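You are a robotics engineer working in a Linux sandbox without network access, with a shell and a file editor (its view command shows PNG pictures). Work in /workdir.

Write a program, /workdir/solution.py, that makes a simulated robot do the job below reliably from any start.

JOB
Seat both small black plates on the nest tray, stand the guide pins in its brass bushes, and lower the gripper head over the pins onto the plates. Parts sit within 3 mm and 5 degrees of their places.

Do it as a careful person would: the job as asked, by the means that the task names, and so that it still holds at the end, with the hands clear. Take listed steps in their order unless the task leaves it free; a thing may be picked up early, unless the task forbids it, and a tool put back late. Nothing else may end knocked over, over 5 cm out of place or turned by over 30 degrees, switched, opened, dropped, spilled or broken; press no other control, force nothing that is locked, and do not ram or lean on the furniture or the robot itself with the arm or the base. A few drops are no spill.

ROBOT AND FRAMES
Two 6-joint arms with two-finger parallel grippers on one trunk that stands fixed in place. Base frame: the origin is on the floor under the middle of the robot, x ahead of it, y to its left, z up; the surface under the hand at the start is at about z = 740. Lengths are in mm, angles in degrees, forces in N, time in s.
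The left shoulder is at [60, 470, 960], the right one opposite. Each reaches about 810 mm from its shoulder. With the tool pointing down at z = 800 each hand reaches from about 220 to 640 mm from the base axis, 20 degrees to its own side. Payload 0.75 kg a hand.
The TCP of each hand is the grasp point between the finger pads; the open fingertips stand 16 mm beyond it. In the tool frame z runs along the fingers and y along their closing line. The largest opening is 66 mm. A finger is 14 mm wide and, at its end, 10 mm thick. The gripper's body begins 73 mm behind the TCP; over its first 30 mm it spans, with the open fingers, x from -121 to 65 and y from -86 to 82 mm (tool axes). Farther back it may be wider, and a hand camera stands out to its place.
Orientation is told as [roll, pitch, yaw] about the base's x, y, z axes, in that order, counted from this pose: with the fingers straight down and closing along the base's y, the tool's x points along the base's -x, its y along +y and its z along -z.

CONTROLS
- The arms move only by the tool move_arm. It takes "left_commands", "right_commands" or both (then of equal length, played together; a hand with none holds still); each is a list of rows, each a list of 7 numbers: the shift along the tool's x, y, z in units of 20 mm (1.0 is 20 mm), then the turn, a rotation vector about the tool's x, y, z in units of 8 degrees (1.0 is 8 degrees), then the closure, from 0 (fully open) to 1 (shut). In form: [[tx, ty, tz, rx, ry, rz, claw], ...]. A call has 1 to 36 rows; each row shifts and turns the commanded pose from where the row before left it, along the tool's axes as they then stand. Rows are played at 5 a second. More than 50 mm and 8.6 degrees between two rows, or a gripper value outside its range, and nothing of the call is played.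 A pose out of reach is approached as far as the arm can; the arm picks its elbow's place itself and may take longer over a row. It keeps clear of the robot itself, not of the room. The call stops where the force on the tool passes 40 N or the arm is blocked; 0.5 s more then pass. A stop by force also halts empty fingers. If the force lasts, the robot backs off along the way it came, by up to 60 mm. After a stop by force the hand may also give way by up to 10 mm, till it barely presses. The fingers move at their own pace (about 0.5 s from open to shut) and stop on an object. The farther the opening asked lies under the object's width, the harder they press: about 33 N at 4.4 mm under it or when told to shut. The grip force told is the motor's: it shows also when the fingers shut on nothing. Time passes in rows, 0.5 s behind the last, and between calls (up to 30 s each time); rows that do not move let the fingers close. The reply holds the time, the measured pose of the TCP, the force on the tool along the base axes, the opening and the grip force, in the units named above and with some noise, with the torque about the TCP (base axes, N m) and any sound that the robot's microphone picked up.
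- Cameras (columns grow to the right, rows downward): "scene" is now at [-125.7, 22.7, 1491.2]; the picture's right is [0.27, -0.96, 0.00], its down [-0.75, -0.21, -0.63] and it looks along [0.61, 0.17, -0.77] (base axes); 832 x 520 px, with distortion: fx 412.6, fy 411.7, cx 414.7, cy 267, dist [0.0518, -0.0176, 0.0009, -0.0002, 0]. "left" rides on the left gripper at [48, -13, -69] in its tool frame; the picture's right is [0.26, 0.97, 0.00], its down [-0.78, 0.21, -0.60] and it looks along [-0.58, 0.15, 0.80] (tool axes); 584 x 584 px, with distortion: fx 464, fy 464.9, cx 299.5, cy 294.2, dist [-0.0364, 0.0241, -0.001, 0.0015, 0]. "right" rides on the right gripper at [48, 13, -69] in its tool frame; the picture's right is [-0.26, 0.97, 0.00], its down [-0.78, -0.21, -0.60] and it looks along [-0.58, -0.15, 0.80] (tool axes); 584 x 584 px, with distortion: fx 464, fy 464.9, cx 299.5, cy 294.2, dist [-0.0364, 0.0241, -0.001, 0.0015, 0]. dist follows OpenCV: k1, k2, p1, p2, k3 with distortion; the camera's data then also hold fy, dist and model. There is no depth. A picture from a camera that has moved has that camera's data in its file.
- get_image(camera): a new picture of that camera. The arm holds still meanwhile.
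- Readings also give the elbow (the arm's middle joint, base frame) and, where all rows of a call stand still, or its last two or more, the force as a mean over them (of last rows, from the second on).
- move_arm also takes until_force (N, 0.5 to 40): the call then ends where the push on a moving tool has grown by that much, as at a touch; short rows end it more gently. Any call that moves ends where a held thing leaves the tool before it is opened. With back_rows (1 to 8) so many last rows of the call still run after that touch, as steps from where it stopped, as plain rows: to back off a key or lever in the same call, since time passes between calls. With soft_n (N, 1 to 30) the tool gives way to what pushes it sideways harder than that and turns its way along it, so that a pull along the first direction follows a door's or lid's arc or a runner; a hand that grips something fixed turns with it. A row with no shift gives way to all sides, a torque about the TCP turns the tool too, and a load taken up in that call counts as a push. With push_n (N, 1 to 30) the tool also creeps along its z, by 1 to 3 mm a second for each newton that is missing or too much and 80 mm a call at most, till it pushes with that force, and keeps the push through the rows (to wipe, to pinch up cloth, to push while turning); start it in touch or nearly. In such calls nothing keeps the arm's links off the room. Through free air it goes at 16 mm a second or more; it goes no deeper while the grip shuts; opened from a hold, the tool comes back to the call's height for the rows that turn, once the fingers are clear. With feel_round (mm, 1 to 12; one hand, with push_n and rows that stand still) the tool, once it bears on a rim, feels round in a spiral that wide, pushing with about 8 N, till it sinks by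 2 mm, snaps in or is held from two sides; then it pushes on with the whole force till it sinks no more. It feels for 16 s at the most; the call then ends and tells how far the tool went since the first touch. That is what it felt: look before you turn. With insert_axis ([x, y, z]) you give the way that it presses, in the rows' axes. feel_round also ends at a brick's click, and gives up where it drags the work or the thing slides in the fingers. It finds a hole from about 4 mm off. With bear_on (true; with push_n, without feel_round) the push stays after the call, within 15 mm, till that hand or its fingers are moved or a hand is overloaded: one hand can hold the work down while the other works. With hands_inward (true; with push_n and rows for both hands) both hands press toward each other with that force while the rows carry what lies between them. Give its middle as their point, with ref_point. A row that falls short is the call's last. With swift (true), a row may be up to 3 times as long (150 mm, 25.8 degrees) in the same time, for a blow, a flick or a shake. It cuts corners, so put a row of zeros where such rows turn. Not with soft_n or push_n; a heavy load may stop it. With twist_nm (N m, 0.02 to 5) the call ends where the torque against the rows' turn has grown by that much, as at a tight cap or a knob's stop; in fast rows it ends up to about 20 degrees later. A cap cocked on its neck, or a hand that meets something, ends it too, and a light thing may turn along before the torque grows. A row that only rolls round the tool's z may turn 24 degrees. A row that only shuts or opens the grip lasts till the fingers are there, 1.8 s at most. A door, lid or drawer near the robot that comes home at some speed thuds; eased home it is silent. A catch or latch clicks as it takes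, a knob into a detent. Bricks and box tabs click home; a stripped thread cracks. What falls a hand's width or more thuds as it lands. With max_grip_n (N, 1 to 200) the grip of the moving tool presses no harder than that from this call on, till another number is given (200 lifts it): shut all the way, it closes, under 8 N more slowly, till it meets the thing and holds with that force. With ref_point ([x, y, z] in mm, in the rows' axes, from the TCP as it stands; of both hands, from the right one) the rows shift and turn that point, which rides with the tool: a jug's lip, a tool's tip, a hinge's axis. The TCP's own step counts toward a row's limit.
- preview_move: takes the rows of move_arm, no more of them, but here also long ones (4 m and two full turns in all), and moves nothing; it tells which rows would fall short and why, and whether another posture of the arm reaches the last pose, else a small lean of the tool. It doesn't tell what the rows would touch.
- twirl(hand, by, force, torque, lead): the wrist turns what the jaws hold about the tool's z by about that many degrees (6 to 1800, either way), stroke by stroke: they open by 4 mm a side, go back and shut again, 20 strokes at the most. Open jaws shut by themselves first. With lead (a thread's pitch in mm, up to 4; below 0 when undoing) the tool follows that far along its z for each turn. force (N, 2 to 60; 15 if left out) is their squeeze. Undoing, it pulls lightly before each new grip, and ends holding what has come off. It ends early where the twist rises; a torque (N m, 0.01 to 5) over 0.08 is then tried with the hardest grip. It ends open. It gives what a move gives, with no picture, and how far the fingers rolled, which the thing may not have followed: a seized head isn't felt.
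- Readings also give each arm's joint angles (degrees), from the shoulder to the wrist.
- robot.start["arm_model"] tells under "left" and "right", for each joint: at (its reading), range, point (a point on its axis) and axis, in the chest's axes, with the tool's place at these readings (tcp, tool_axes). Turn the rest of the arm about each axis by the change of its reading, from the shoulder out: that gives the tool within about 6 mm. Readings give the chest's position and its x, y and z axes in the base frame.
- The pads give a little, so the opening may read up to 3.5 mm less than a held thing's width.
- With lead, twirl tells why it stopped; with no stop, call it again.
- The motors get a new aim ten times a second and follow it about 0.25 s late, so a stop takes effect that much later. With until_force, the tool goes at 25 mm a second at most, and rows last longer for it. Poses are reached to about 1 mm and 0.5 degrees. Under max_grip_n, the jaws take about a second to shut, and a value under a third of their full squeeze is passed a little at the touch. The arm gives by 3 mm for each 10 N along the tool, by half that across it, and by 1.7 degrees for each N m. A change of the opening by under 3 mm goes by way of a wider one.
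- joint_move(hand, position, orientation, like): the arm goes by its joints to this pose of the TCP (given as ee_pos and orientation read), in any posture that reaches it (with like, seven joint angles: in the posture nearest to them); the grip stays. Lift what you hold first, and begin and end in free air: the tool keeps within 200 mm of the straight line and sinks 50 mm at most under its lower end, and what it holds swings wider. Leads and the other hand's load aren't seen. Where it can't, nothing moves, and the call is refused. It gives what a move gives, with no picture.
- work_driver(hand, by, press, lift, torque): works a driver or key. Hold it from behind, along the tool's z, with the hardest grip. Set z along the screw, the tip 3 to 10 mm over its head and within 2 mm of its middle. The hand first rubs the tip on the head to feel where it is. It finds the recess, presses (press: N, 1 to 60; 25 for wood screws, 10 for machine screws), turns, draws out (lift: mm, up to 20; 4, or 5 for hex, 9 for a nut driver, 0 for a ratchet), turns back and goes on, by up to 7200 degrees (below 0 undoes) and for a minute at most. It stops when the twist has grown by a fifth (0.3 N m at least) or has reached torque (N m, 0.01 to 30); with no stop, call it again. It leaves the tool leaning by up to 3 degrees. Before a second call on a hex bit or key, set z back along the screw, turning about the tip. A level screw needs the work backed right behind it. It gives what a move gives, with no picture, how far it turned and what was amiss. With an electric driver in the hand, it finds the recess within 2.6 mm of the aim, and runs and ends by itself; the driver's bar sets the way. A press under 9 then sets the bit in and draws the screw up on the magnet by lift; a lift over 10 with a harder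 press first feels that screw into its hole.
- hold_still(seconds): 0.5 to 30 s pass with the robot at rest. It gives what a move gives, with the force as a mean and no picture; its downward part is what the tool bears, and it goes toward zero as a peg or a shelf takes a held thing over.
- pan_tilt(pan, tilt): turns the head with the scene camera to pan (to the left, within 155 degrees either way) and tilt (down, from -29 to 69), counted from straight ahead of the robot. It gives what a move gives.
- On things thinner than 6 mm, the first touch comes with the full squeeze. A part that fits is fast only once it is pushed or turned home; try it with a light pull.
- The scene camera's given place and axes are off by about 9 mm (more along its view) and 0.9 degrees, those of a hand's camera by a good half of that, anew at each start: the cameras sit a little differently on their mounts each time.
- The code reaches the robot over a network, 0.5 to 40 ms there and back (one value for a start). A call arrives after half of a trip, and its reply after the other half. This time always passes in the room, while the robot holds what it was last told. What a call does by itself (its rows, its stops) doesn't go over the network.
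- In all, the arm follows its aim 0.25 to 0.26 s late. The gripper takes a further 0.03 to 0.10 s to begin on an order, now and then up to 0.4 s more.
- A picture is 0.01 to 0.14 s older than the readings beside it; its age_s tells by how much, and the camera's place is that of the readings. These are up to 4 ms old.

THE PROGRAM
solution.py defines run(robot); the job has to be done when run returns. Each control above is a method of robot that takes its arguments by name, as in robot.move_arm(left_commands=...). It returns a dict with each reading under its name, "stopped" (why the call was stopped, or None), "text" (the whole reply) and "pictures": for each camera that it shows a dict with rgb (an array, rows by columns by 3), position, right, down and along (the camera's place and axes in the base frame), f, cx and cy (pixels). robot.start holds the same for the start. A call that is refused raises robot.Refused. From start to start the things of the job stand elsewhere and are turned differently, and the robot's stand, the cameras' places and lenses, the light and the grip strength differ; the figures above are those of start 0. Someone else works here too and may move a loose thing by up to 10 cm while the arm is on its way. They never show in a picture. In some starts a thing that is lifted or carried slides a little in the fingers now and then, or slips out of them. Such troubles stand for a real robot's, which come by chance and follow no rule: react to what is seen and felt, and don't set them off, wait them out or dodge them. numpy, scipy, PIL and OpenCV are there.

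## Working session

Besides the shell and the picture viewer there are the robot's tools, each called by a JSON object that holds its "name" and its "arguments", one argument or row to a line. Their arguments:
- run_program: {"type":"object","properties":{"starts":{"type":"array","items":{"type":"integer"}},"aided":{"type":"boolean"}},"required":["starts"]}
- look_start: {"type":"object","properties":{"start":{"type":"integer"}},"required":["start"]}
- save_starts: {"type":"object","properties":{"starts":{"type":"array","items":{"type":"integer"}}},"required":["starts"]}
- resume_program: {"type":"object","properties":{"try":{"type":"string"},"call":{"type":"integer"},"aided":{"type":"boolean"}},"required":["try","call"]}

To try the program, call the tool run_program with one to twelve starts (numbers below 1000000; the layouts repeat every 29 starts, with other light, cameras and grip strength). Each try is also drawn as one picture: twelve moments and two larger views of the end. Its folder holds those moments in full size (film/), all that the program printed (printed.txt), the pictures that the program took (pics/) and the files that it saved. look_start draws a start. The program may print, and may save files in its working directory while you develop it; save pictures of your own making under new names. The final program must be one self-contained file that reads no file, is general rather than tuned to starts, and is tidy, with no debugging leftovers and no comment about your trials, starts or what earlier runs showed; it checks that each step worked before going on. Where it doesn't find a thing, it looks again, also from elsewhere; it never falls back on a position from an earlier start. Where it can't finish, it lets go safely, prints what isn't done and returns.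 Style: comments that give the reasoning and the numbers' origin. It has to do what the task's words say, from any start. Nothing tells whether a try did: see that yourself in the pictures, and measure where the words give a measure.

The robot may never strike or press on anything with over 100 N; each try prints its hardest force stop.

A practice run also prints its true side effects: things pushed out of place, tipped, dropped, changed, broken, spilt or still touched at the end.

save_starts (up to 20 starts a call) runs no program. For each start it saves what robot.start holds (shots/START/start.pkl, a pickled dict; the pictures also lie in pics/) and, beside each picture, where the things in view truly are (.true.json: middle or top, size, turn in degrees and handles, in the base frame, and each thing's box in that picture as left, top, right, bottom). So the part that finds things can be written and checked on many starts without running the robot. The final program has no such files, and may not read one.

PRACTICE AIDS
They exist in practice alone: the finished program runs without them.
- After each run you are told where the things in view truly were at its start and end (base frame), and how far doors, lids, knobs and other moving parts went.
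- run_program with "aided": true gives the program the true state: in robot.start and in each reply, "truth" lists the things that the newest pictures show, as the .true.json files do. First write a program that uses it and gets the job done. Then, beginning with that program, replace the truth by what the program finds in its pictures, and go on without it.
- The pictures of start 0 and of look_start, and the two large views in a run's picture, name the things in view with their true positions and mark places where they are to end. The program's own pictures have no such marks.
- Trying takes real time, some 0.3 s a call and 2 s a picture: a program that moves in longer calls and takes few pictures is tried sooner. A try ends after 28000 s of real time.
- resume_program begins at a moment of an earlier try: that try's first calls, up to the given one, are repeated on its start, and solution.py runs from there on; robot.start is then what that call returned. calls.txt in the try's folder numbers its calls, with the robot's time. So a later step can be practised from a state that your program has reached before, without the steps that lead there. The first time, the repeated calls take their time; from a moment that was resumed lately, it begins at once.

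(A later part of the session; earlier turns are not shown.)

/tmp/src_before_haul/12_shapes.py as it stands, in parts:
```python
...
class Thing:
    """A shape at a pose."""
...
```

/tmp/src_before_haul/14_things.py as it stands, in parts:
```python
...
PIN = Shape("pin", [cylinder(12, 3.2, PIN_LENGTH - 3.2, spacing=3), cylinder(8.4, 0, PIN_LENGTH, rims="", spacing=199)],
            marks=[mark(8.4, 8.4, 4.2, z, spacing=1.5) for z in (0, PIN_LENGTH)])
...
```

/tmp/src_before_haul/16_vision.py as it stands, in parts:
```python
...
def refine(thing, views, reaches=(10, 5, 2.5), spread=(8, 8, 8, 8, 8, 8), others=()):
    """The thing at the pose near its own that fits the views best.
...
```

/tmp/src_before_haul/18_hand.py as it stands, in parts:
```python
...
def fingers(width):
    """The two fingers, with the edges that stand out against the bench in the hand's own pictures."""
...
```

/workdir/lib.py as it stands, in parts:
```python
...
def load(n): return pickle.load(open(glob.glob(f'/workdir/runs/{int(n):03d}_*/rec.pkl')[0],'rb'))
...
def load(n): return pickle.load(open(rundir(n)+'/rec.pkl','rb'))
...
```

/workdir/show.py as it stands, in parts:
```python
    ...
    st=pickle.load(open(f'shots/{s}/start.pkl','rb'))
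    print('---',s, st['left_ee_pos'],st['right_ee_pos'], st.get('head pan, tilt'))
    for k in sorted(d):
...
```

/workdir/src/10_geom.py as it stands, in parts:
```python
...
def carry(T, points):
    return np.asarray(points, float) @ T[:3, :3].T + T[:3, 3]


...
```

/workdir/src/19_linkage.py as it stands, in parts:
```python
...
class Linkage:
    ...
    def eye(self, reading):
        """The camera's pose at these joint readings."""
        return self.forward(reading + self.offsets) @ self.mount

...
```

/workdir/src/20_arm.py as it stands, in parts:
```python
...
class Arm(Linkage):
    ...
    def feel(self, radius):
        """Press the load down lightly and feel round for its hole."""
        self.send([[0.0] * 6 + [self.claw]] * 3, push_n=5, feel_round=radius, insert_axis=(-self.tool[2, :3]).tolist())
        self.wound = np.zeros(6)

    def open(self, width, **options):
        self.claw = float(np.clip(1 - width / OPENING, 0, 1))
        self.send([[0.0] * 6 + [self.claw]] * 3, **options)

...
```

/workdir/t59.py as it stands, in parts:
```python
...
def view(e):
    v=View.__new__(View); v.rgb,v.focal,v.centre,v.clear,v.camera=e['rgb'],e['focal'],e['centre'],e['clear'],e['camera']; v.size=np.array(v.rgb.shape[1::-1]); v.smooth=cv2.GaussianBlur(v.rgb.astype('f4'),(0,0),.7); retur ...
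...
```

```bash
cd /workdir; cat src/35_plan.py src/40_cell.py
```

```text
# ---------------------------------------------------------------- choosing a grip, a hand and a way

LIFT = 45.0  # how far a thing goes straight up: out of its hole, and over its neighbours
REGRIP = 6.0  # what it counts, beside the costs of grips and stances, to put a thing down and take it anew


class Grip:
    """A way to hold a shape: the tool's pose in its frame, the width between the pads, and a cost.

    A rough grip only serves to fetch a thing that no good one can reach.
    """

    def __init__(self, shape, T, width, cost=0.0, rough=False):
        self.shape, self.pose, self.width, self.cost, self.rough = shape, T, width, cost, rough
        self.load = Thing(shape, inverse(T))
        points = self.load.cloud
        between = (np.abs(points[:, :2]) < (20, 45)).all(1)
        self.overlap = FINGERTIP + 5 - points[between, 2].min(initial=FINGERTIP)  # back so far, the tips are clear of it
        self.approach = self.overlap + 35  # and from here the hand has a last look

    def fits(self):
        hand = np.vstack([HAND_POINTS, finger_points(self.width + 8)])
        return all(self.shape.distance(carry(self.pose @ shift(0, 0, -back), hand)) > 1.5 for back in (0, 10, 20, 30))


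def tips_at(point, axes, depth=0.0):
    """The tool's pose with the middle of the fingertips at point, or by depth past it."""
    return shift(point) @ axes @ shift(0, 0, depth - FINGERTIP)


def tips_down_to(along, height, lean, skew=0):
    """The same for a hand that leans along x, with the pads' lower corner at a height."""
    tilt = np.radians(lean)
    return tips_at((along + PAD * np.tan(tilt), 0, height + PAD * abs(np.sin(tilt))), tool_axes(skew, lean))


def askew(width, skew, overlap=2 * PAD):
    """The opening that it takes to hold something of this width at an angle, where the pads overlap it by so much."""
    return width / np.cos(np.radians(skew)) + overlap * abs(np.tan(np.radians(skew)))


def plate_grips():
    """Across the plate, down to its underside, or past that where there is room.

    Far off the hand has to lean the way that the arm points, and so may have to take a plate askew.
    """
    for lean, along, height in itertools.product((0, 12, 24, 34, 43, -12, -24, -33, -40), range(-32, 33, 16), (0.5, -4, 2.5)):
        yield Grip(PLATE, tips_down_to(along, height, lean), 46, (lean / 25) ** 2 + (along / 20) ** 2 + max(height + 1, 0) ** 2 / 8)
    for lean, along, skew in itertools.product((24, 34, 43, -33, -40), range(-32, 33, 8), (-24, -16, -8, 8, 16, 24)):
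        cost = 4 + (lean / 25) ** 2 + (along / 20) ** 2 + (skew / 8) ** 2
        yield Grip(PLATE, tips_down_to(along, 0.5, lean, skew), askew(46, skew), cost, True)


def pin_grips():
    """From above and deep, which holds it in line. Only a pin that lies is taken at a slant by the very tips."""
    for lean, height in itertools.product((0, 12, 24, 36, -12, -24, -36), (48, 62, 76)):
        yield Grip(PIN, tips_at((0, 0, height), tool_axes(0, lean), 14), 12, (lean / 25) ** 2 + (height - 48) / 14)
    for lean in (50, 60, 70, 90, -50, -60, -70, -90):
        yield Grip(PIN, tips_at((0, 0, 52), tool_axes(0, lean), 1), 12, 3 + (lean / 40) ** 2)


def head_grips():
    """By its block: across the beam or, as is needed to stand it up when it lies on its side, along the beam.

    Far off it is taken by its knob, from any side. If it lies there, the hand leans along the beam and
    takes it from knob to beam, above the hoses, or at worst by a bush or by the beam's edge.
    """
    for lean in (0, 12, 24, 34, 44, -12, -24, -34, -44):
        yield Grip(HEAD, tips_at((0, 0, GRIP_Z), tool_axes(0, lean), 12), 40, (lean / 25) ** 2)
    for lean in (0, 15, 30, 45, 52, 60, 75, 90, -15, -30, -45, -52, -60, -75, -90):
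        yield Grip(HEAD, tips_at((0, 0, GRIP_Z + 7), tool_axes(90, lean), 10), 44, 1 + (lean / 40) ** 2)
    for lean in (105, 120, 130, -105, -120, -130):
        yield Grip(HEAD, tips_at((0, 0, GRIP_Z + 7), tool_axes(90, lean), 2), 44, (lean / 45) ** 2, True)
    for spin, lean in itertools.product(range(0, 180, 20), (20, 30, 40, -20, -30, -40)):
        yield Grip(HEAD, turn(0, 0, spin) @ tips_down_to(-3 * np.sign(lean), 82, lean), 34, 12 + (lean / 30) ** 2, True)
    for side, lean in itertools.product((turn(90, 0, 0), turn(-90, 0, 0)), (0, 15, 30, 38, 45, 50, -15, -30, -38, -45)):
        yield Grip(HEAD, shift(0, 0, 62.4) @ side @ tips_down_to(0, 3, lean), 57, 3 + (lean / 30) ** 2, True)
        for skew in (-24, -16, -8, 0, 8, 16, 24):
            T = shift(0, 0, 43.8) @ side @ tips_down_to(-(BUSH_Y - 5) * np.sign(lean or 1), -11, lean, skew)
            yield Grip(HEAD, T, askew(20, skew), 25 + (lean / 30) ** 2 + (skew / 12) ** 2, True)
        for skew, height in itertools.product((-32, -24, -16, 16, 24, 32), (14, 17)):
            T = shift(0, 0, 37.8) @ side @ shift(-60 * np.sign(lean or 1), 0, height) @ tool_axes(skew, lean)
            yield Grip(HEAD, T, askew(8, skew, 34), 20 + height + (lean / 30) ** 2 + (skew / 12) ** 2, True)


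GRIPS = {shape: list(filter(Grip.fits, grips))
         for shape, grips in ((PLATE, plate_grips()), (PIN, pin_grips()), (HEAD, head_grips()))}
# The turns that leave a shape as it is.
SYMMETRIES = {PLATE: [turn(0, 0, 0), turn(0, 0, 180)], HEAD: [turn(0, 0, 0), turn(0, 0, 180)],
              PIN: [end @ turn(0, 0, spin) for end in (np.eye(4), shift(0, 0, PIN_LENGTH) @ turn(180, 0, 0))
                    for spin in range(0, 360, 15)]}
# Room beside each finger, and beside that to the next thing, with what each pair costs.
FINGER_ROOM = [(8, 6, 0.0), (6, 4, 0.5), (4.5, 2, 1.5), (3.5, 0, 4.0)]


class Stance:
    """An arm that holds a thing at one pose in one grip, as it is picked up or put down."""

    def __init__(self, arm, grip, T, opening, cost):
        self.arm, self.grip, self.pose, self.opening, self.cost = arm, grip, T, opening, cost
        self.final = False  # whether the pose is the thing's place in the job


def stance(arm, grip, T, relief):
    """The stance, if the hand can come in along its fingers and go straight up from there; else None."""
    tool = T @ grip.pose
    if tool[2, 2] > -0.3:
        return None
    path = []
    for back, up in ((0, 0), (grip.approach, 0), (0, LIFT), (0, 1.5 * LIFT)):
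        path.append(arm.solve(pose(tool[:3, :3], tool[:3, 3] - back * tool[:3, 2] + up * UP)))
        if path[-1] is None or np.abs(path[-1] - path[0]).max() > 50:
            return None
    for beside, margin, cost in FINGER_ROOM:
        opening = min(grip.width + 2 * beside, OPENING)
        if relief.clearance(carry(tool, finger_points(opening)), margin) > -1:  # the tips may brush what it lies on
            break
    else:
        return None
    body = min(relief.clearance(arm_points(arm, q, HAND_POINTS), 8) for q in path[:2])
    # A stretched arm is less exact, a straight wrist has to swing round, and no joint should be near its end.
    least, most = np.min(path, 0), np.abs(path).max(0)
    strain = [(45 - least[2]) / 10, (35 - least[4]) / 10, (most[1] - 64) / 3, (most[5] - 145) / 15, (most[3] - 50) / 30,
              (20 - body) / 12, (arm.moment(path[0], grip.load) - 1.1) / 0.08]
    return Stance(arm, grip, T, opening, cost + np.sum(np.maximum(strain, 0) ** 2)) if body > 5 else None


def stances(T, relief, holds):
    """For each hold (an arm and a grip) that works on a thing at T, its best stance."""
    best = {}
    for arm, grip in holds:
        options = [stance(arm, grip, T @ same, relief) for same in SYMMETRIES[grip.shape]]
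        if any(options):
            best[arm, grip] = min(filter(None, options), key=lambda option: option.cost)
    return best


class Plan:
    """The cheapest way to bring a shape to a goal, with new grips on the way where no one grip serves both ends."""

    def __init__(self, shape, goal, arms, others, tray):
        self.shape, self.goal, self.others, self.tray = shape, goal, others, tray
        self.relief = Relief(others, furniture(tray))
        self.holds = list(itertools.product(arms, GRIPS[shape]))
        self.direct = True  # whether the thing may go straight to the goal

    def free_spots(self):
        """Poses where the thing can be left: on the bench, or a plate also across the tray's bosses or the rest's ribs."""
        props = Relief([thing for thing in self.others if self.shape is PLATE and thing.shape in (TRAY, REST)])
        rests = {PLATE: [resting(PLATE, 4)], PIN: [resting(PIN, 6, 0, 90)],
                 HEAD: [resting(HEAD, 45.4), resting(HEAD, 20, 90), resting(HEAD, 20, -90)]}[self.shape]
        for x, y, yaw, rest in itertools.product(range(-32, 300, 32), range(-256, 161, 32), range(0, 180, 30), rests):
            T = shift(*self.tray.pose[:2, 3] + (x, y), 0) @ turn(0, 0, yaw) @ rest
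            rim, points = carry(T, self.shape.points), carry(T, self.shape.cloud)
            ground = props.under(rim, 0)
            borne = rim[ground > ground.max() - 0.5] - carry(T, self.shape.middle)
            firm = ground.max() == TABLE or all((borne @ about_z(a)[:, 0]).max() > 13 for a in np.arange(0, 6.3, 0.2))
            points[:, 2] = ground.max() + np.maximum(points[:, 2] - TABLE - 10, 0)  # what overhangs does so by 10 mm
            if firm and points[:, 0].min() > self.tray.pose[0, 3] - 85 and self.relief.clearance(points, 10) > -0.5:
                yield shift(0, 0, ground.max() - TABLE) @ T

    def spots(self):
        """The free spots, cheapest first, each after what it costs to get from there to the goal."""
        holds = [hold for hold in self.holds if not hold[1].rough][::3 if self.shape is PLATE else 1]  # enough to judge by
        onward = {hold: put.cost for hold, put in stances(self.goal, self.relief, holds).items()}
        tables = [(T, stances(T, self.relief, holds)) for T in self.free_spots()]
        for _ in range(2):
            costs = [REGRIP + gap(T, self.goal)[0] / 300
                     + min((hold[1].cost + pick.cost + onward.get(hold, np.inf) for hold, pick in table.items()), default=np.inf)
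                     for T, table in tables]
            for cost, (_, table) in zip(costs, tables):
                for hold, put in table.items():
                    onward[hold] = min(onward.get(hold, np.inf), put.cost + cost)
        return sorted(((cost, T) for cost, (T, _) in zip(costs, tables) if cost < np.inf), key=lambda spot: spot[0])

    def put(self, hold, limit=np.inf, regrip=True, drops=(0,)):
        """The best stance to put the thing down in, with the cost of all that follows; None if none is under limit.

        Where the fingertips would meet the bench first, it may be let go from a small height.
        """
        best = stances(self.goal, self.relief, [hold]).get(hold) if self.direct and not hold[1].rough else None
        if best:
            best.final, limit = True, min(limit, best.cost)
        for (cost, T), drop in itertools.product(self.spots if regrip and limit > REGRIP + 1 else (), drops):
            if cost >= limit:
                break
            put = stances(shift(drop * UP) @ T, self.relief, [hold]).get(hold)
            if put and put.cost + cost + drop / 2 < limit:
                best, limit = put, put.cost + cost + drop / 2
                best.cost, best.pose = limit, shift(-drop * UP) @ put.pose
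        return best if best and best.cost <= limit else None

    def pick(self, T, shunned=(), regrip=True):
        """The cost of the whole way from the pose T, and the stance to pick the thing up in, if it can be unlike the shunned."""
        picks = list(stances(T, self.relief, self.holds).values())
        for pick in picks:
            pick.cost += 3 * sum(max(gap(pick.pose @ pick.grip.pose, tool)) < 20 for tool in shunned)
        picks.sort(key=lambda pick: pick.grip.cost + pick.cost)
        least, best = np.inf, None
        for further in (False, True) if regrip else (False,):
            for pick in picks:
                cost = pick.grip.cost + pick.cost
                put = self.put((pick.arm, pick.grip), least - cost, further) if cost < least else None
                if put:
                    least, best = cost + put.cost, pick
        return least, best


# ---------------------------------------------------------------- looking, and calibrating on the tray

# Out to the sides, where an idle arm is out of the other's way and of the scene camera's.
PARKED = {"left": shift(330, 520, 1020) @ tool_axes(10), "right": shift(330, -520, 1020) @ tool_axes(-10)}
# Things may have been moved unseen, so an empty hand travels above the tallest of them, a standing pin.
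HEADROOM = 120.0
# The tray is seen from these sides: azimuth from the arm's own, lean, distance.
TRAY_VIEWS = [(-140, -30, 300), (-35, -5, 210), (0, 20, 250), (35, 10, 420), (70, -20, 330), (140, -35, 360)]
# From the tray's middle: spots whose views overlap on the mat behind and to the right of it.
SURVEY_SPOTS = {"left": [(130, 50), (300, 40), (280, -60), (150, -140), (30, -200)],
                "right": [(230, -140), (230, -260), (110, -300), (0, -280)]}
WORK_AREA = np.array([(-90, -460, -4), (440, 220, 96)])
COUNTS = {HEAD: 1, PLATE: 2, CASE: 2, BLOCK: 1, REST: 1, STAND: 1, PIN: 2}
# The share of its edges that a thing shows at least where it truly is. A pin mirrors what is round it.
FAIR_SCORE = {PLATE: 0.7, PIN: 0.45, HEAD: 0.62, **{shape: 0.65 for shape in (CASE, BLOCK, REST, STAND)}}


class Cell:
    """The robot, and what it knows of the bench."""

    def __init__(self, robot):
        self.robot = robot
        self.arms = {side: Arm(robot, side) for side in SHOULDER}
        self.tray, self.things = None, []
        self.doubted = []  # things that weren't there when a hand came close

    def relief(self, without=None):
        return Relief(self.others(without), furniture(self.tray))

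    def nearest_arm(self, spot):
        return self.arms["left" if spot[1] > 0 else "right"]

    def picture(self, arm):
        arm.rest()
        view = View(self.robot.get_image(camera=arm.side)["pictures"][arm.side], np.eye(4))
        view.arm, view.reading, view.width = arm, arm.reading, arm.width
        return self.aim(view)

    @staticmethod
    def aim(view):
        """Give a hand's view its camera pose and finger mask from the arm's present calibration."""
        view.camera = view.arm.eye(view.reading)
        view.uncover()
        for finger in fingers(view.width)[0].solids:
            view.cover(carry(inverse(view.arm.mount), finger.corners))
        return view

    def travel(self, arm, goal):
        """Move a hand to a pose by a free way. A load is carried low, so that it can't fall far."""
        for other in self.arms.values():
            if other is not arm and gap(other.tool, PARKED[other.side])[0] > 80 and goal is not PARKED[arm.side]:
                self.travel(other, PARKED[other.side])
        end, relief, floor = arm.solve(goal, slack=8), self.relief(), 0 if arm.load else HEADROOM
        way = end is not None and (Ways(arm, relief).route(end, floor) or Ways(arm, relief, MOST_MOMENT).route(end, floor))
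        if not way:
            raise Mishap("the %s arm finds no free way" % arm.side)
        for q in way:
            if not arm.swing(q):
                raise Mishap("the %s arm was stopped on its way: %s" % (arm.side, arm.reply["stopped"]))

    def viewpoint(self, arm, target, distance, azimuth, lean):
        """The free tool pose nearest to these wishes that shows target clear of the fingers."""
        relief, cloud = self.relief(), np.vstack([HAND_POINTS, finger_points(OPENING)])
        sight = carry(pose(arm.mount[:3, :3]), unit(np.array([0, -0.22, 1])))
        azimuth += heading(target - SHOULDER[arm.side])
        wishes = itertools.product(range(-180, 180, 10), range(-45, 46, 5), (1, 1.2, 1.5, 1.9))
        for spin, tilt, far in sorted(wishes, key=lambda w: 0.3 * abs(w[0]) + abs(w[1] - lean) + 100 * w[2]):
            axes = tool_axes(azimuth + spin, tilt)
            T = shift(target - carry(axes, arm.mount[:3, 3] + sight * distance * far)) @ axes
            q = arm.solve(T)
            if q is not None and abs(q[3]) < 60 and q[2] > 32 and relief.clearance(arm_points(arm, q, cloud), 24, HEADROOM) > 25:
                return T
        return None

    def look(self, arm, target, distance, azimuth=0.0, lean=-10.0):
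        """A list with the hand's view of target; empty if it can't be seen from anywhere."""
        T = self.viewpoint(arm, np.array(target, float), distance, azimuth, lean)
        if T is None:
            return []
        self.travel(arm, T)
        return [self.picture(arm)]

    def find_tray(self):
        """Find the tray roughly with the scene camera, which is up to 3 cm off on the bench."""
        for pan, tilt in ((3, 50), (20, 55), (-15, 55), (10, 42)):
            self.robot.pan_tilt(pan=pan, tilt=tilt)
            shot = self.robot.get_image(camera="scene")["pictures"]["scene"]
            axes = Rotation.from_matrix(np.array([shot["right"], shot["down"], shot["along"]]).T).as_matrix()
            view = View(shot, pose(axes, shot["position"]))
            edges = EdgeMap([view], (220, -300, TABLE - 12), (620, 400, TABLE + 52))
            guesses = edges.search(TRAY, [shift(0, 0, TABLE + dz) for dz in (-16, 0, 16)], 5, yaws=(-90, 90))
            best = max((refine(guess, [view], (4, 2.5), (15, 15, 15, 2, 2, 5)) for guess in guesses),
                       key=lambda thing: thing.score)
            if best.score > 0.55:
                eye, middle = view.camera[:3, 3], best.middle
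                place = eye + (middle - eye) * (TABLE + TRAY.middle[2] - eye[2]) / (middle[2] - eye[2])
                self.tray = Thing(TRAY, shift(*place[:2], TABLE) @ turn(0, 0, heading(best.pose[:3, 0])))
                return
        raise GiveUp("the nest tray was not found")

    def sight_tray(self, view):
        """The camera's pose in the tray's frame, and its covariance; None if the tray doesn't show well."""
        middle, yaw = self.tray.middle, heading(self.tray.pose[:3, 0])
        edges = EdgeMap([view], middle - (70, 70, 45), middle + (70, 70, 65))
        guesses = edges.search(TRAY, [shift(0, 0, TABLE + dz) for dz in range(-40, 41, 8)], 3, (yaw - 10, yaw + 12))
        fits = [refine(guess, [view], (12, 6, 3, 2), (20, 20, 20, 5, 5, 5)) for guess in guesses]
        best = max(fits, key=lambda thing: thing.score, default=None)
        if best is None or best.score < 0.7 or best.support < 150:
            return None
        _, covariance = fit(TRAY, [view], lambda x: [inverse(view.camera @ nudge(x)) @ best.pose],
                            (20, 20, 20, 5, 5, 5), (2,))
        return inverse(best.pose) @ view.camera, covariance

    def sight_fingers(self, arm, views):
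        """The camera's mount as the open fingers show it, and its covariance."""
        bare = [copy.copy(view) for view in views]
        for view in bare:
            view.uncover()
        shape = fingers(np.mean([view.width for view in views]))[1]
        x, covariance = fit(shape, bare, lambda x: [inverse(arm.mount @ nudge(x))] * len(bare),
                            (4, 4, 4, 0.5, 0.5, 0.5), (20, 10, 5, 2.5))
        return arm.mount @ nudge(x), covariance

    def adjust(self, sightings, mounts):
        """Solve for the arms' errors and the tray's pose, which lies flat on the bench."""
        spread = np.r_[20, 20, 0.3, 0.02, 0.02, 2, Linkage.ERRORS, Linkage.ERRORS]
        noise = np.diag([0.4, 0.4, 0.4, 0.08, 0.08, 0.08]) ** 2  # readings come in tenths of a degree
        level = shift(*self.tray.pose[:2, 3], TABLE) @ turn(0, 0, heading(self.tray.pose[:3, 0]))

        def weighed(seen, covariance, expected):
            miss = np.linalg.solve(np.linalg.cholesky(covariance + noise), numbers(inverse(seen) @ expected))
            return miss / (1 + miss @ miss / 25) ** 0.35  # a sighting that is far out counts little

        def misses(x):
            self.tray = Thing(TRAY, level @ nudge(x[:6]))
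            for arm, errors in zip(self.arms.values(), x[6:].reshape(2, -1)):
                arm.tune(errors)
            return np.concatenate(
                [weighed(self.tray.pose @ camera, covariance, arm.eye(reading))
                 for arm, reading, camera, covariance in sightings]
                + [weighed(*mounts[arm], arm.mount) for arm in mounts] + [x / spread])

        guess = np.concatenate([np.zeros(6)] + [arm.errors for arm in self.arms.values()])
        misses(least_squares(misses, guess, x_scale=spread, ftol=1e-4).x)

    def calibrate(self):
        """See the tray from several sides with each hand. Returns the views."""
        views, sightings, mounts = [], [], {}
        for arm in self.arms.values():
            own, seen = [], 0
            for attempt, (azimuth, lean, distance) in enumerate(TRAY_VIEWS * 2):
                if attempt >= len(TRAY_VIEWS) and seen >= 5:
                    break
                for view in self.look(arm, self.tray.middle, distance, azimuth + 20 * (attempt // 6), lean):
                    own.append(view)
                    sighting = self.sight_tray(view)
                    if sighting:
                        seen += 1
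                        sightings.append((arm, view.reading, *sighting))
                        self.adjust(sightings, mounts)
            if seen < 3:
                raise GiveUp("the %s hand's camera doesn't see the tray well enough" % arm.side)
            mounts[arm] = self.sight_fingers(arm, own)
            self.adjust(sightings, mounts)
            views += own + self.overlook(arm)
        return [self.aim(view) for view in views]

    def overlook(self, arm, azimuth=0.0):
        """Views of the work area on the arm's side.

        The camera looks ahead of the fingers, so far spots are seen steeply only with the hand turned round.
        """
        views = []
        for i, spot in enumerate(SURVEY_SPOTS[arm.side]):
            target = self.tray.pose[:3, 3] + (*spot, 0)
            far = np.linalg.norm((target - SHOULDER[arm.side])[:2]) > 560
            views += self.look(arm, target, 370, azimuth + (-1) ** i * (150 if far else 25), -35 if far else -15)
        return views

    def of(self, shape):
        return [thing for thing in self.things if thing.shape is shape]

    def others(self, thing):
        return [other for other in self.things + [self.tray] if other is not thing]

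    def survey(self, views):
        """Bring the list of things up to date: check the known ones in these views, and seek the rest."""
        for thing in list(self.things):
            best = showing(thing, views)
            if best:
                there = refine(thing, best, (3, 2), (1, 1, 1, 0.7, 0.7, 1), self.others(thing))
                near = refine(thing, best, (8, 4, 2), (3, 3, 2, 2, 2, 3), self.others(thing))
                note('  check', thing.shape.name, there.score, near.score, near.support, numbers(inverse(thing.pose) @ near.pose))  # DEV
                if near.support > 40 and max(there.score, near.score) < FAIR_SCORE[thing.shape] - 0.1:
                    self.things.remove(thing)
                elif near.support > 40 and near.score > there.score + 0.15:
                    thing.pose = grounded(near).pose
        edges = EdgeMap(views, *(self.tray.pose[:3, 3] + WORK_AREA))
        for thing in self.others(None):
            edges.erase(thing)
        for rests in (RESTS, ODD_RESTS):
            for shape in [shape for shape in COUNTS if shape in rests]:
                while len(self.of(shape)) < COUNTS[shape]:
                    found = self.find_at_home(shape, views) or find(shape, rests[shape], edges, views, self.others(None), self.doubted)
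                    if found is None:
                        break
                    note('  found', shape.name, found.score, found.middle, numbers(found.pose)[3:], truth(shape.name, found.middle))  # DEV
                    self.things.append(grounded(found))
                    edges.erase(found)

    def find_at_home(self, shape, views):
        """A part not yet known that is in its place on the tray, or a pin in the block; else None."""
        homes = [self.tray.pose @ place for place in PLACES.get(shape, ())]
        homes += [block.pose @ shift(x, 0, PIN_FLOOR) for block in self.of(BLOCK) for x in (-PIN_X, PIN_X) if shape is PIN]
        for home in homes:
            part = Thing(shape, home)
            if showing(part, views) and all(np.linalg.norm(part.middle - known.middle) > 15 for known in self.of(shape)):
                part = refine(part, showing(part, views), (4, 2), (1, 1, 1, 1, 1, 1), self.others(None))
                note('  home?', shape.name, part.score, part.support, part.middle)  # DEV
                if part.score > FAIR_SCORE[shape]:
                    return part
        return None

    def missing(self):
        return [shape.name for shape in PLACES if len(self.of(shape)) < COUNTS[shape]]

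    def search(self, views):
        """Survey these views, and as long as a part is missing look the whole bench over from new sides."""
        self.survey(views)
        for azimuth in (0, 60, -60):
            if self.missing():
                for arm in self.arms.values():
                    views = views + self.look(arm, self.tray.middle, 380, azimuth) + self.overlook(arm, azimuth + 15)
                self.survey(views)

    def look_round(self, arm, spot):
        """Find out anew what lies round a spot on the bench."""
        spot = (*spot[:2], TABLE + 20)
        self.search([view for azimuth, lean in ((-35, -15), (35, -15), (150, -30))
                     for view in self.look(arm, spot, 340, azimuth, lean)])
```

```bash
cd /workdir; cat t58.py t59.py t60.py lib.py; cat src/dev_rec.py; cat exp_drop.py; ls -d runs/* | tail -5; ls -la /tmp/pins.pkl /tmp/pinheld.pkl
```

```text
# pin data set: per pick the views (far hover, near hover, held...) with tool poses
from t57 import *
from ev import events
D=[]
for n in runs(('02[4-9]','0[3-9]?')):
    L=load(n); tp,A=pickle.load(open(rundir(n)+'/cal.pkl','rb')); arms={s:Linkage(s) for s in A}
    for s in A: arms[s].tune(A[s])
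    cur=None; SN=pickle.load(open(rundir(n)+'/snap.pkl','rb'))
    for tag,call,v,th in events(n):
        if tag not in('hover','held','after') or th[0].shape is not PIN: continue
        side=L[call][1]['camera']; a=arms[side]; T=a.forward(rq(L[call-1][2],side)+a.offsets); w=L[call-1][2][side+'_gripper_width']
        sn=[s for s in SN if s[0]<=call][-1]
        if cur is None or cur['snap']!=sn[0]: cur=dict(run=n,snap=sn[0],tray=sn[1],things=sn[2],mount=a.mount,side=side,ev=[]); D.append(cur)
        cur['ev'].append(dict(tag=tag,call=call,rgb=v.rgb,focal=v.focal,centre=v.centre,clear=v.clear,camera=v.camera,tool=T,w=w,pose=th[0].pose,truth=[t for t in L[call][2].get('truth',[]) if t['name'] in('guide pin','pin block')]))
pickle.dump(D,open('/tmp/pins.pkl','wb')); print(len(D))
from lib import *
D=pickle.load(open('/tmp/pins.pkl','rb'))
def view(e):
    v=View.__new__(View); v.rgb,v.focal,v.centre,v.clear,v.camera=e['rgb'],e['focal'],e['centre'],e['clear'],e['camera']; v.size=np.array(v.rgb.shape[1::-1]); v.smooth=cv2.GaussianBlur(v.rgb.astype('f4'),(0,0),.7); return v
def things(d): return [Thing(SHAPES[k],T) for k,T in d['things']]
if __name__=='__main__':
  R=[]
  for d in D:
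    H=[e for e in d['ev'] if e['tag']=='hover']; TH=things(d); B=[t for t in TH if t.shape is BLOCK]
    if len(H)<2 or not B or abs(H[0]['pose'][2,2])<.9: continue
    homes=[x for x in(-PIN_X,PIN_X)]; mid=lambda T:carry(T,PIN.middle); x=min(homes,key=lambda x:np.linalg.norm(mid(B[0].pose@shift(x,0,5))-mid(H[0]['pose'])))
    if np.linalg.norm(mid(B[0].pose@shift(x,0,5))-mid(H[0]['pose']))>8: continue
    out=[];sc=[]
    for e in H[:2]:
        b=refine(B[0],[view(e)],(12,6,3,2),(2,2,1,.3,.3,1),[t for t in TH if t is not B[0]]); out+=[mid(b.pose@shift(x,0,5)),mid(e['pose'])]; sc.append(b.score)
    Rt=H[1]['tool'][:3,:3]; R.append(np.r_[np.concatenate([(o-out[0])@Rt for o in out[1:]]),sc])
  R=np.array(R); print(len(R),'pin far / block near / pin near, less block far; scores'); print(np.percentile(R,[0,10,50,90,100],axis=0).round(1))
from t59 import *
import lib
def seek(self, pixels, normals, is_line, reach):
        steps = np.arange(-reach - 2.5, reach + 2.6, 0.5)
        track = pixels[:, None] + normals[:, None] * steps[:, None]
        along = (normals[:, ::-1] * (-1, 1))[:, None]
        tracks=[self.colours(track + k * along) for k in (-1, 0, 1)]
        profile = sum(tracks) / 3
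        grey = profile.mean(2)
        contrast = np.linalg.norm(profile[:, 5:-3] - profile[:, 3:-5], axis=2)
        slant=np.linalg.norm(tracks[2]-tracks[0],axis=2)[:,5:-5]/2
        groove = np.minimum(grey[:, 8:], grey[:, :-8]) / 2 + (grey[:, 8:] + grey[:, :-8]) / 4 - grey[:, 4:-4]
        strength = np.where(is_line[:, None], groove, contrast)
        before, at, after = strength[:, :-2], strength[:, 1:-1], strength[:, 2:]
        peaks = np.where((at >= before) & (at > after) & (at > FAINTEST_EDGE)&(at>K[0]*slant), at, 0)
        offsets = steps[5:-5] + (before - after) / np.minimum(before - 2 * at + after, -1e-6) / 4
        best = np.arange(len(pixels))[:, None], np.argsort(-peaks)[:, :4]
        return np.clip(offsets[best], -reach, reach), peaks[best] / (peaks[best] + 2 * FAINTEST_EDGE)
K=[0]; View.seek=seek
def held_cases():
  C=[]
  for d in D:
    H=[e for e in d['ev'] if e['tag']=='hover']; TH=things(d); B=[t for t in TH if t.shape is BLOCK]; HE=[e for e in d['ev'] if e['tag']=='held']
    if len(H)<2 or not B or not HE or abs(H[0]['pose'][2,2])<.9: continue
    mid=lambda T:carry(T,PIN.middle); x=min((-PIN_X,PIN_X),key=lambda x:np.linalg.norm(mid(B[0].pose@shift(x,0,5))-mid(H[0]['pose'])))
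    if np.linalg.norm(mid(B[0].pose@shift(x,0,5))-mid(H[0]['pose']))>8: continue
    b=B[0]
    for e in H[:2]: b=refine(b,[view(e)],(12,6,3,2),(2,2,1,.3,.3,1) if e is H[0] else (1,1,1,.3,.3,.5),[t for t in TH if t is not B[0]])
    T=inverse(H[1]['tool'])@b.pose@shift(x,0,5); T[1,3]-=mid(T)[1]
    C+=[(d['run'],e,T) for e in HE[:2]]
  return C
if __name__=='__main__':
  C=held_cases(); pickle.dump([(r,e['call'],T) for r,e,T in C],open('/tmp/pinheld.pkl','wb')); print(len(C))
  for k in (0,2,3):
    K[0]=k; R=[]
    for run,e,T in C:
        v=view(e); hand=[Thing(fingers(e['w'])[0],np.eye(4))]
        F=[refine(Thing(PIN,T@shift(0,0,-s)),[v],(10,5,2.5),(.7,.4,2,.7,1,.7),hand) for s in range(-8,33,4)]
        s=np.array([-carry(inverse(T),f.middle)[2]+47 for f in F]); sc=np.array([f.score for f in F]); true=20 if (run=='28.27' and e['call']>190) else 0
        ok=abs(s-true)<3; R.append((sc[ok].max(initial=0),sc[~ok].max(),run,e['call'],s[~ok][sc[~ok].argmax()]))
    A=np.array([r[:2] for r in R]); print(k,'true',np.percentile(A[:,0],[0,10,50]),'false',np.percentile(A[:,1],[50,90,100]),'margin',np.percentile(A[:,0]-A[:,1],[0,5,10,50]))
    print([(r[2],r[3],round(r[0],2),round(r[1],2),round(r[4])) for r in sorted(R,key=lambda r:r[0]-r[1])[:6]])
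import glob,pickle,sys
for _f in sorted(glob.glob('/workdir/src/[0-9]*.py')): exec(compile(open(_f).read(),_f,'exec'))
np.set_printoptions(suppress=True,precision=2,linewidth=190)
def load(n): return pickle.load(open(glob.glob(f'/workdir/runs/{int(n):03d}_*/rec.pkl')[0],'rb'))
def rq(r,h): return np.delete(np.array(r[h+'_joint angles'],float),2)
def grid(T,cols,out='/workdir/v/a.png'):
    H=max(t.shape[0] for t in T);W=max(t.shape[1] for t in T)
    T=[np.pad(t,((0,H-t.shape[0]),(0,W-t.shape[1]),(0,0))) for t in T]
    while len(T)%cols: T.append(T[0]*0)
    cv2.imwrite(out,np.vstack([np.hstack(T[i:i+cols]) for i in range(0,len(T),cols)]))
def pics(n):
    "list of (camera, shot, last reply, truth)"
    out=[];L=load(n);last=L[0][2]
    for name,k,r in L[1:]:
        if name=='get_image': out.append((k['camera'],r['pictures'][k['camera']],last,r.get('truth')))
        elif 'left_ee_pos' in r: last=r
    return out
def given(shot): return pose(Rotation.from_matrix(np.array([shot['right'],shot['down'],shot['along']]).T).as_matrix(),shot['position'])
def draw(view,things,s=1.5,crop=None,mask=False,others=True):
    im=view.rgb[...,::-1].copy()
    if mask: im[view.clear==0,2]=120
    im=cv2.resize(im,None,fx=s,fy=s,interpolation=cv2.INTER_CUBIC); A=[]
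    for t in things:
        P,uv,n,off,cl=view.match(t.shape,inverse(view.camera)@t.pose,2.0,[o for o in things if o is not t] if others else ()); A+=list(uv); off=np.where(cl>0,abs(off),9).min(1)
        for p,o in zip(uv,off): cv2.circle(im,tuple(np.round(((p+.5)*s-.5)*16).astype(int)),int(12+s*3),(0,0,255) if abs(o)<1 else (255,255,0),-1,cv2.LINE_AA,4)
    if crop and len(A):
        a=np.maximum(np.min(A,0)-crop,0)*s;b=(np.max(A,0)+crop)*s; im=im[int(a[1]):int(b[1]),int(a[0]):int(b[0])]
    return im
import os
def rundir(n):
    n=str(n); return glob.glob('/workdir/runs/%03d_start%s'%(int(n.split('.')[0]),n.split('.')[1] if '.' in n else '*'))[0]
def load(n): return pickle.load(open(rundir(n)+'/rec.pkl','rb'))
class Fake:
    def __init__(s,start): s.start=start
def views_of(n,cell):
    V=[]; tr={}
    for t in load(n)[0][2].get('truth',[]): tr[(t['name'],tuple(t['centre']))]=t
    for cam,shot,r,truth in pics(n):
        for t in truth or []: tr[(t['name'],tuple(t['centre']))]=t
        if cam=='scene': cell.scene=View(shot,given(shot)); continue
        v=View(shot,np.eye(4)); v.arm=cell.arms[cam]; v.reading=rq(r,cam); v.width=r[cam+'_gripper_width']; V.append(cell.aim(v))
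    return V,list(tr.values())
def survey(n):
    "cell with the run's calibration, its hand views, truth"
    L=load(n); cell=Cell(Fake(L[0][2])); tp,A=pickle.load(open(rundir(n)+'/cal.pkl','rb')); cell.tray=Thing(TRAY,tp)
    for s,a in cell.arms.items(): a.tune(A[s])
    return (cell,*views_of(n,cell))
def savecal(cell,f='cal.pkl'): pickle.dump((cell.tray.pose,{s:a.errors for s,a in cell.arms.items()}),open(f,'wb'))
SETS=['12.0']+['13.%d'%s for s in(1,9,10,12,13,20,23,24,26)]
SHAPES={s.name:s for s in (TRAY,PLATE,PIN,HEAD,BLOCK,CASE,REST,STAND)}
def state(n,call):
    "job as it was at the last snapshot up to a call"
    L=load(n); job=Job(Fake(L[0][2])); tp,A=pickle.load(open(rundir(n)+'/cal.pkl','rb'))
    for s,a in job.arms.items(): a.tune(A[s])
    c,tp,TH=[s for s in pickle.load(open(rundir(n)+'/snap.pkl','rb')) if s[0]<=call][-1]
    job.tray=Thing(TRAY,tp); job.things=[Thing(SHAPES[k],T) for k,T in TH]; return job
def note(*a):
    if os.environ.get('V'): print(*a)
def keep(*a): pass
def snap(*a): pass
def truth(*a): pass
def views_between(n,job,a,b):
    L=load(n); V=[]
    for c in range(a,b+1):
        name,k,r=L[c]
        if name=='get_image' and k['camera']!='scene':
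            cam=k['camera']; v=View(r['pictures'][cam],np.eye(4)); v.arm=job.arms[cam]; v.reading=rq(L[c-1][2],cam); v.width=L[c-1][2][cam+'_gripper_width']; V.append(job.aim(v))
    return V


# ---- DEV ONLY
import pickle as _pickle, time as _time, traceback as _tb
np.set_printoptions(suppress=True,precision=1,linewidth=170)
_R=[None]; _EV=[]; _CELL=[]
_init=Cell.__init__
def _i(s,*a): _init(s,*a); _CELL.append(s)
Cell.__init__=_i
def note(*a):
    with open('log.txt','a') as f: print('[%d]'%(len(_R[0].log)-1 if _R[0] else 0),*[('%.2f'%x if isinstance(x,(float,np.floating)) else x) for x in a],file=f)
def keep(tag,view,things):
    "remember a view with the things fitted in it"
    _EV.append((tag,len(_R[0].log)-1,view.rgb,view.focal,view.centre,view.clear,view.camera,[(t.shape.name,t.pose) for t in things]))
_SN=[]
def snap(c): _SN.append((len(_R[0].log)-1,c.tray.pose,[(t.shape.name,t.pose) for t in c.things]))
def truth(name,near):
    for n,k,r in _R[0].log[::-1]:
        if 'truth' in r and (n=='get_image'):
            c=[t for t in r['truth'] if name in t['name'] and t['name']!='pin block' and 'centre' in t]
            if not c: return None
            t=min(c,key=lambda t:np.linalg.norm(np.array(t['centre'])-near)); return t['centre'],t['yaw'],t['tilt']
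class Rec:
    def __init__(s,robot): s.r=robot; s.start=robot.start; s.Refused=robot.Refused; s.log=[('start',{},robot.start)]
    def __getattr__(s,n):
        def f(**k):
            r=getattr(s.r,n)(**k); s.log.append((n,k,r))
            if r.get('stopped'): note('STOPPED',r['stopped'][11:75])
            return r
        return f
_run=run
def run(robot):
    r=_R[0]=Rec(robot)
    try: _run(r)
    except Exception: note('CRASH',_tb.format_exc()); print('CRASH',_tb.format_exc()[-150:])
    if _CELL and _CELL[0].tray: _pickle.dump((_CELL[0].tray.pose,{s:a.errors for s,a in _CELL[0].arms.items()}),open('cal.pkl','wb'))
    _pickle.dump(r.log,open('rec.pkl','wb')); _pickle.dump(_EV,open('ev.pkl','wb')); _pickle.dump(_SN,open('snap.pkl','wb'))
    print('calls',len(r.log),'pics',sum(l[0]=='get_image' for l in r.log),'cpu',round(_time.process_time()))


# ---- DEV: let go of things on the way now and then
DROPS={'plate':0.35,'pin':0.9,'head':0.4}
_swing=Arm.swing; _rng=[]; _seen=[]; _left={'plate':1,'pin':2,'head':1}
def swing(self,q,step=40.0):
    if not _rng: _rng.append(np.random.default_rng(int(abs(self.robot.start['left_ee_pos'][0])*10)+SEED))
    r=_rng[0]
    if self.load and _left[self.load.shape.name] and gap(self.tool,self.forward(q))[0]>60 and not any(h==self.holding for h in _seen[-1:]):
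        _seen.append(self.holding)
        if r.random()<DROPS[self.load.shape.name]:
            _left[self.load.shape.name]-=1
            _swing(self,self.q+(q-self.q)*r.uniform(.1,.9)); note('DROP',self.load.shape.name,carry(self.tool,self.load.middle))
            self.open(min(self.width+8,66)); self.open(0); self.reply['stopped']='dropped'; return False
    return _swing(self,q,step)
Arm.swing=swing
SEED=0
runs/029_start9
runs/030_start13
runs/030_start18
runs/030_start19
runs/030_start9
-rw-r--r-- 1 agent agent      9505 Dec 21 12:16 /tmp/pinheld.pkl
-rw-r--r-- 1 agent agent 374179020 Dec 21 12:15 /tmp/pins.pkl
```

```bash
cd /workdir; cat > t63.py <<'E'
from t59 import *
C=pickle.load(open('/tmp/pinheld.pkl','rb')); E={(d['run'],e['call']):e for d in D for e in d['ev'] if e['tag']=='held'}
for reaches,spread in (((24,12,6,3),(2,.5,3,1,2,1)),((12,6,3),(1,.5,1,.5,1,.5)),((6,3),(1,.5,1,.5,1,.5))):
    R=[]
    for run,call,T in C:
        e=E[run,call]; hand=[Thing(fingers(e['w'])[0],np.eye(4))]
        f=refine(Thing(PIN,T),[view(e)],reaches,spread,hand)
        foot=max(([0,0,0],[0,0,94]),key=lambda p:carry(T,p)[2])
        R.append(np.r_[carry(f.pose,foot)-carry(T,foot),f.score])
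    print(reaches,len(R)); print(np.percentile(R,[0,5,50,95,100],axis=0).round(2))
E
python t63.py; grep -h -B3 FELT runs/02[4-9]*/log.txt runs/030*/log.txt | grep -c FELT
```

```text
(24, 12, 6, 3) 104
[[-1.35 -1.49 -1.63  0.24]
 [-0.23 -0.39 -1.13  0.48]
 [ 0.44  0.07 -0.14  0.72]
 [ 1.53  0.77  1.41  0.82]
 [ 3.03  1.02  2.05  0.83]]
(12, 6, 3) 104
[[-1.28 -1.05 -1.42  0.33]
 [-0.29 -0.38 -0.89  0.46]
 [ 0.41  0.09 -0.12  0.69]
 [ 1.02  0.66  0.51  0.81]
 [ 1.77  1.01  0.98  0.84]]
(6, 3) 104
[[-1.37 -1.11 -0.98  0.27]
 [-0.25 -0.36 -0.65  0.42]
 [ 0.39  0.12 -0.06  0.69]
 [ 1.17  0.64  0.41  0.81]
 [ 1.8   1.    0.76  0.84]]
17
```

```bash
cd /workdir; cat > t64.py <<'E'
from lib import *
import re
for d in sorted(glob.glob('runs/0[23]*')):
    if not os.path.exists(d+'/log.txt') or 'FELT' not in open(d+'/log.txt').read(): continue
    L=pickle.load(open(d+'/rec.pkl','rb')); T=open(d+'/log.txt').read().split('\n')
    for c,(n,k,r) in enumerate(L):
        if 'feel_round' in k:
            line=[t for t in T if t.startswith('[%d] FELT'%c)]; prev=[t for t in T if t.startswith('[%d] down'%(c-1))]
            print(d[5:],c,k['feel_round'],'%.0fs'%(r['time_s']-[l[2] for l in L[:c] if 'time_s' in l[2]][-1]['time_s']),prev and prev[0].split('[')[2][:18],line and line[0].split('[')[2][:18],'|',r['stopped'],'|',[k for k in r if 'left' not in k and 'right' not in k and k not in('time_s','text','stopped','pictures','truth','chest position','chest axes','head pan, tilt')],r['text'].split('time_s')[0][:230].replace('\n',' '))
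E
python t64.py
```

```text
025_start0 27 4 17s  0.9 -0.2  1.4 -0. 'time_s: 247.1', " | None | [] 
025_start0 65 4 17s  1.8 -2.3  0.5 -0. 'time_s: 312.1', " | None | [] 
025_start0 100 9 11s  0.9 -0.1 18.3 -0. 'time_s: 367.8', " | stopped in row 3 (left hand): it sank and bears again, or is held from two sides; the commanded pose is now the measured one | [] 
025_start0 133 9 11s -2.5  3.4 19.5  0. 'time_s: 419.9', " | stopped in row 3 (left hand): it sank and bears again, or is held from two sides; the commanded pose is now the measured one | [] 
026_start15 163 4.0 17s -1.6  0.2  0.9  0.  0.7 -0.1 -1.3  0. | stopped in row 3 (left hand): it sank and bears again, or is held from two sides; the commanded pose is now the measured one | [] 
026_start15 298 5.0 12s  4.3 -5.6 38.8 -1.  2.7 -3.7  1.6 -3. | stopped in row 3 (left hand): it sank and bears again, or is held from two sides; the commanded pose is now the measured one | [] 
026_start16 127 4.0 17s  1.4 -0.6  2.4 -0. -0.8  0.2 -1.7 -0. | None | [] 
026_start16 159 4.0 9s  2.2  2.1  3.8  0.  0.7  0.9 -1.2  0. | stopped in row 3 (right hand): it sank and bears again, or is held from two sides; the commanded pose is now the measured one | [] 
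026_start7 140 4.0 18s  1.4  1.6  6.4  0. -6.5 -0.6  2.1  0. | stopped in row 3 (right hand): it sank and bears again, or is held from two sides; the commanded pose is now the measured one | [] 
026_start7 149 4.0 11s -0.3 -0.8  1.1 -0. -0.  -0.8  1.2  0. | stopped in row 3 (right hand): it sank and bears again, or is held from two sides; the commanded pose is now the measured one | [] 
026_start7 164 4.0 6s -0.6  0.3  6.1  0.  0.1 -0.6  1.4  0. | stopped in row 3 (right hand): it sank and bears again, or is held from two sides; the commanded pose is now the measured one | [] 
026_start7 222 4.0 12s  0.4  1.8  4.8  0. -0.  -0.6  2.8  1. | stopped in row 3 (right hand): it sank and bears again, or is held from two sides; the commanded pose is now the measured one | [] 
027_start20 181 4.0 17s -0.  -1.1  1.8 -0. -0.4  0.1 -1.5 -0. | None | [] 
027_start21 242 5.0 17s  0.4  0.4  4.3  0.  1.3  0.9  4.8 -1. | None | [] 
027_start24 128 4.0 17s  0.5  0.7  1.5 -0. -0.7  0.6 -0.4  0. | stopped in row 3 (left hand): it sank and bears again, or is held from two sides; the commanded pose is now the measured one | [] 
030_start18 220 4.0 17s  0.6 -0.8  3.  -0. -8.8  0.3  0.5 -1. | stopped in row 3 (left hand): it sank and bears again, or is held from two sides; the commanded pose is now the measured one | [] 
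030_start9 145 4.0 10s  0.5 -0.4  0.9 -0.  0.  -0.6 -0.1  0. | stopped in row 3 (left hand): it sank and bears again, or is held from two sides; the commanded pose is now the measured one | [] 
```

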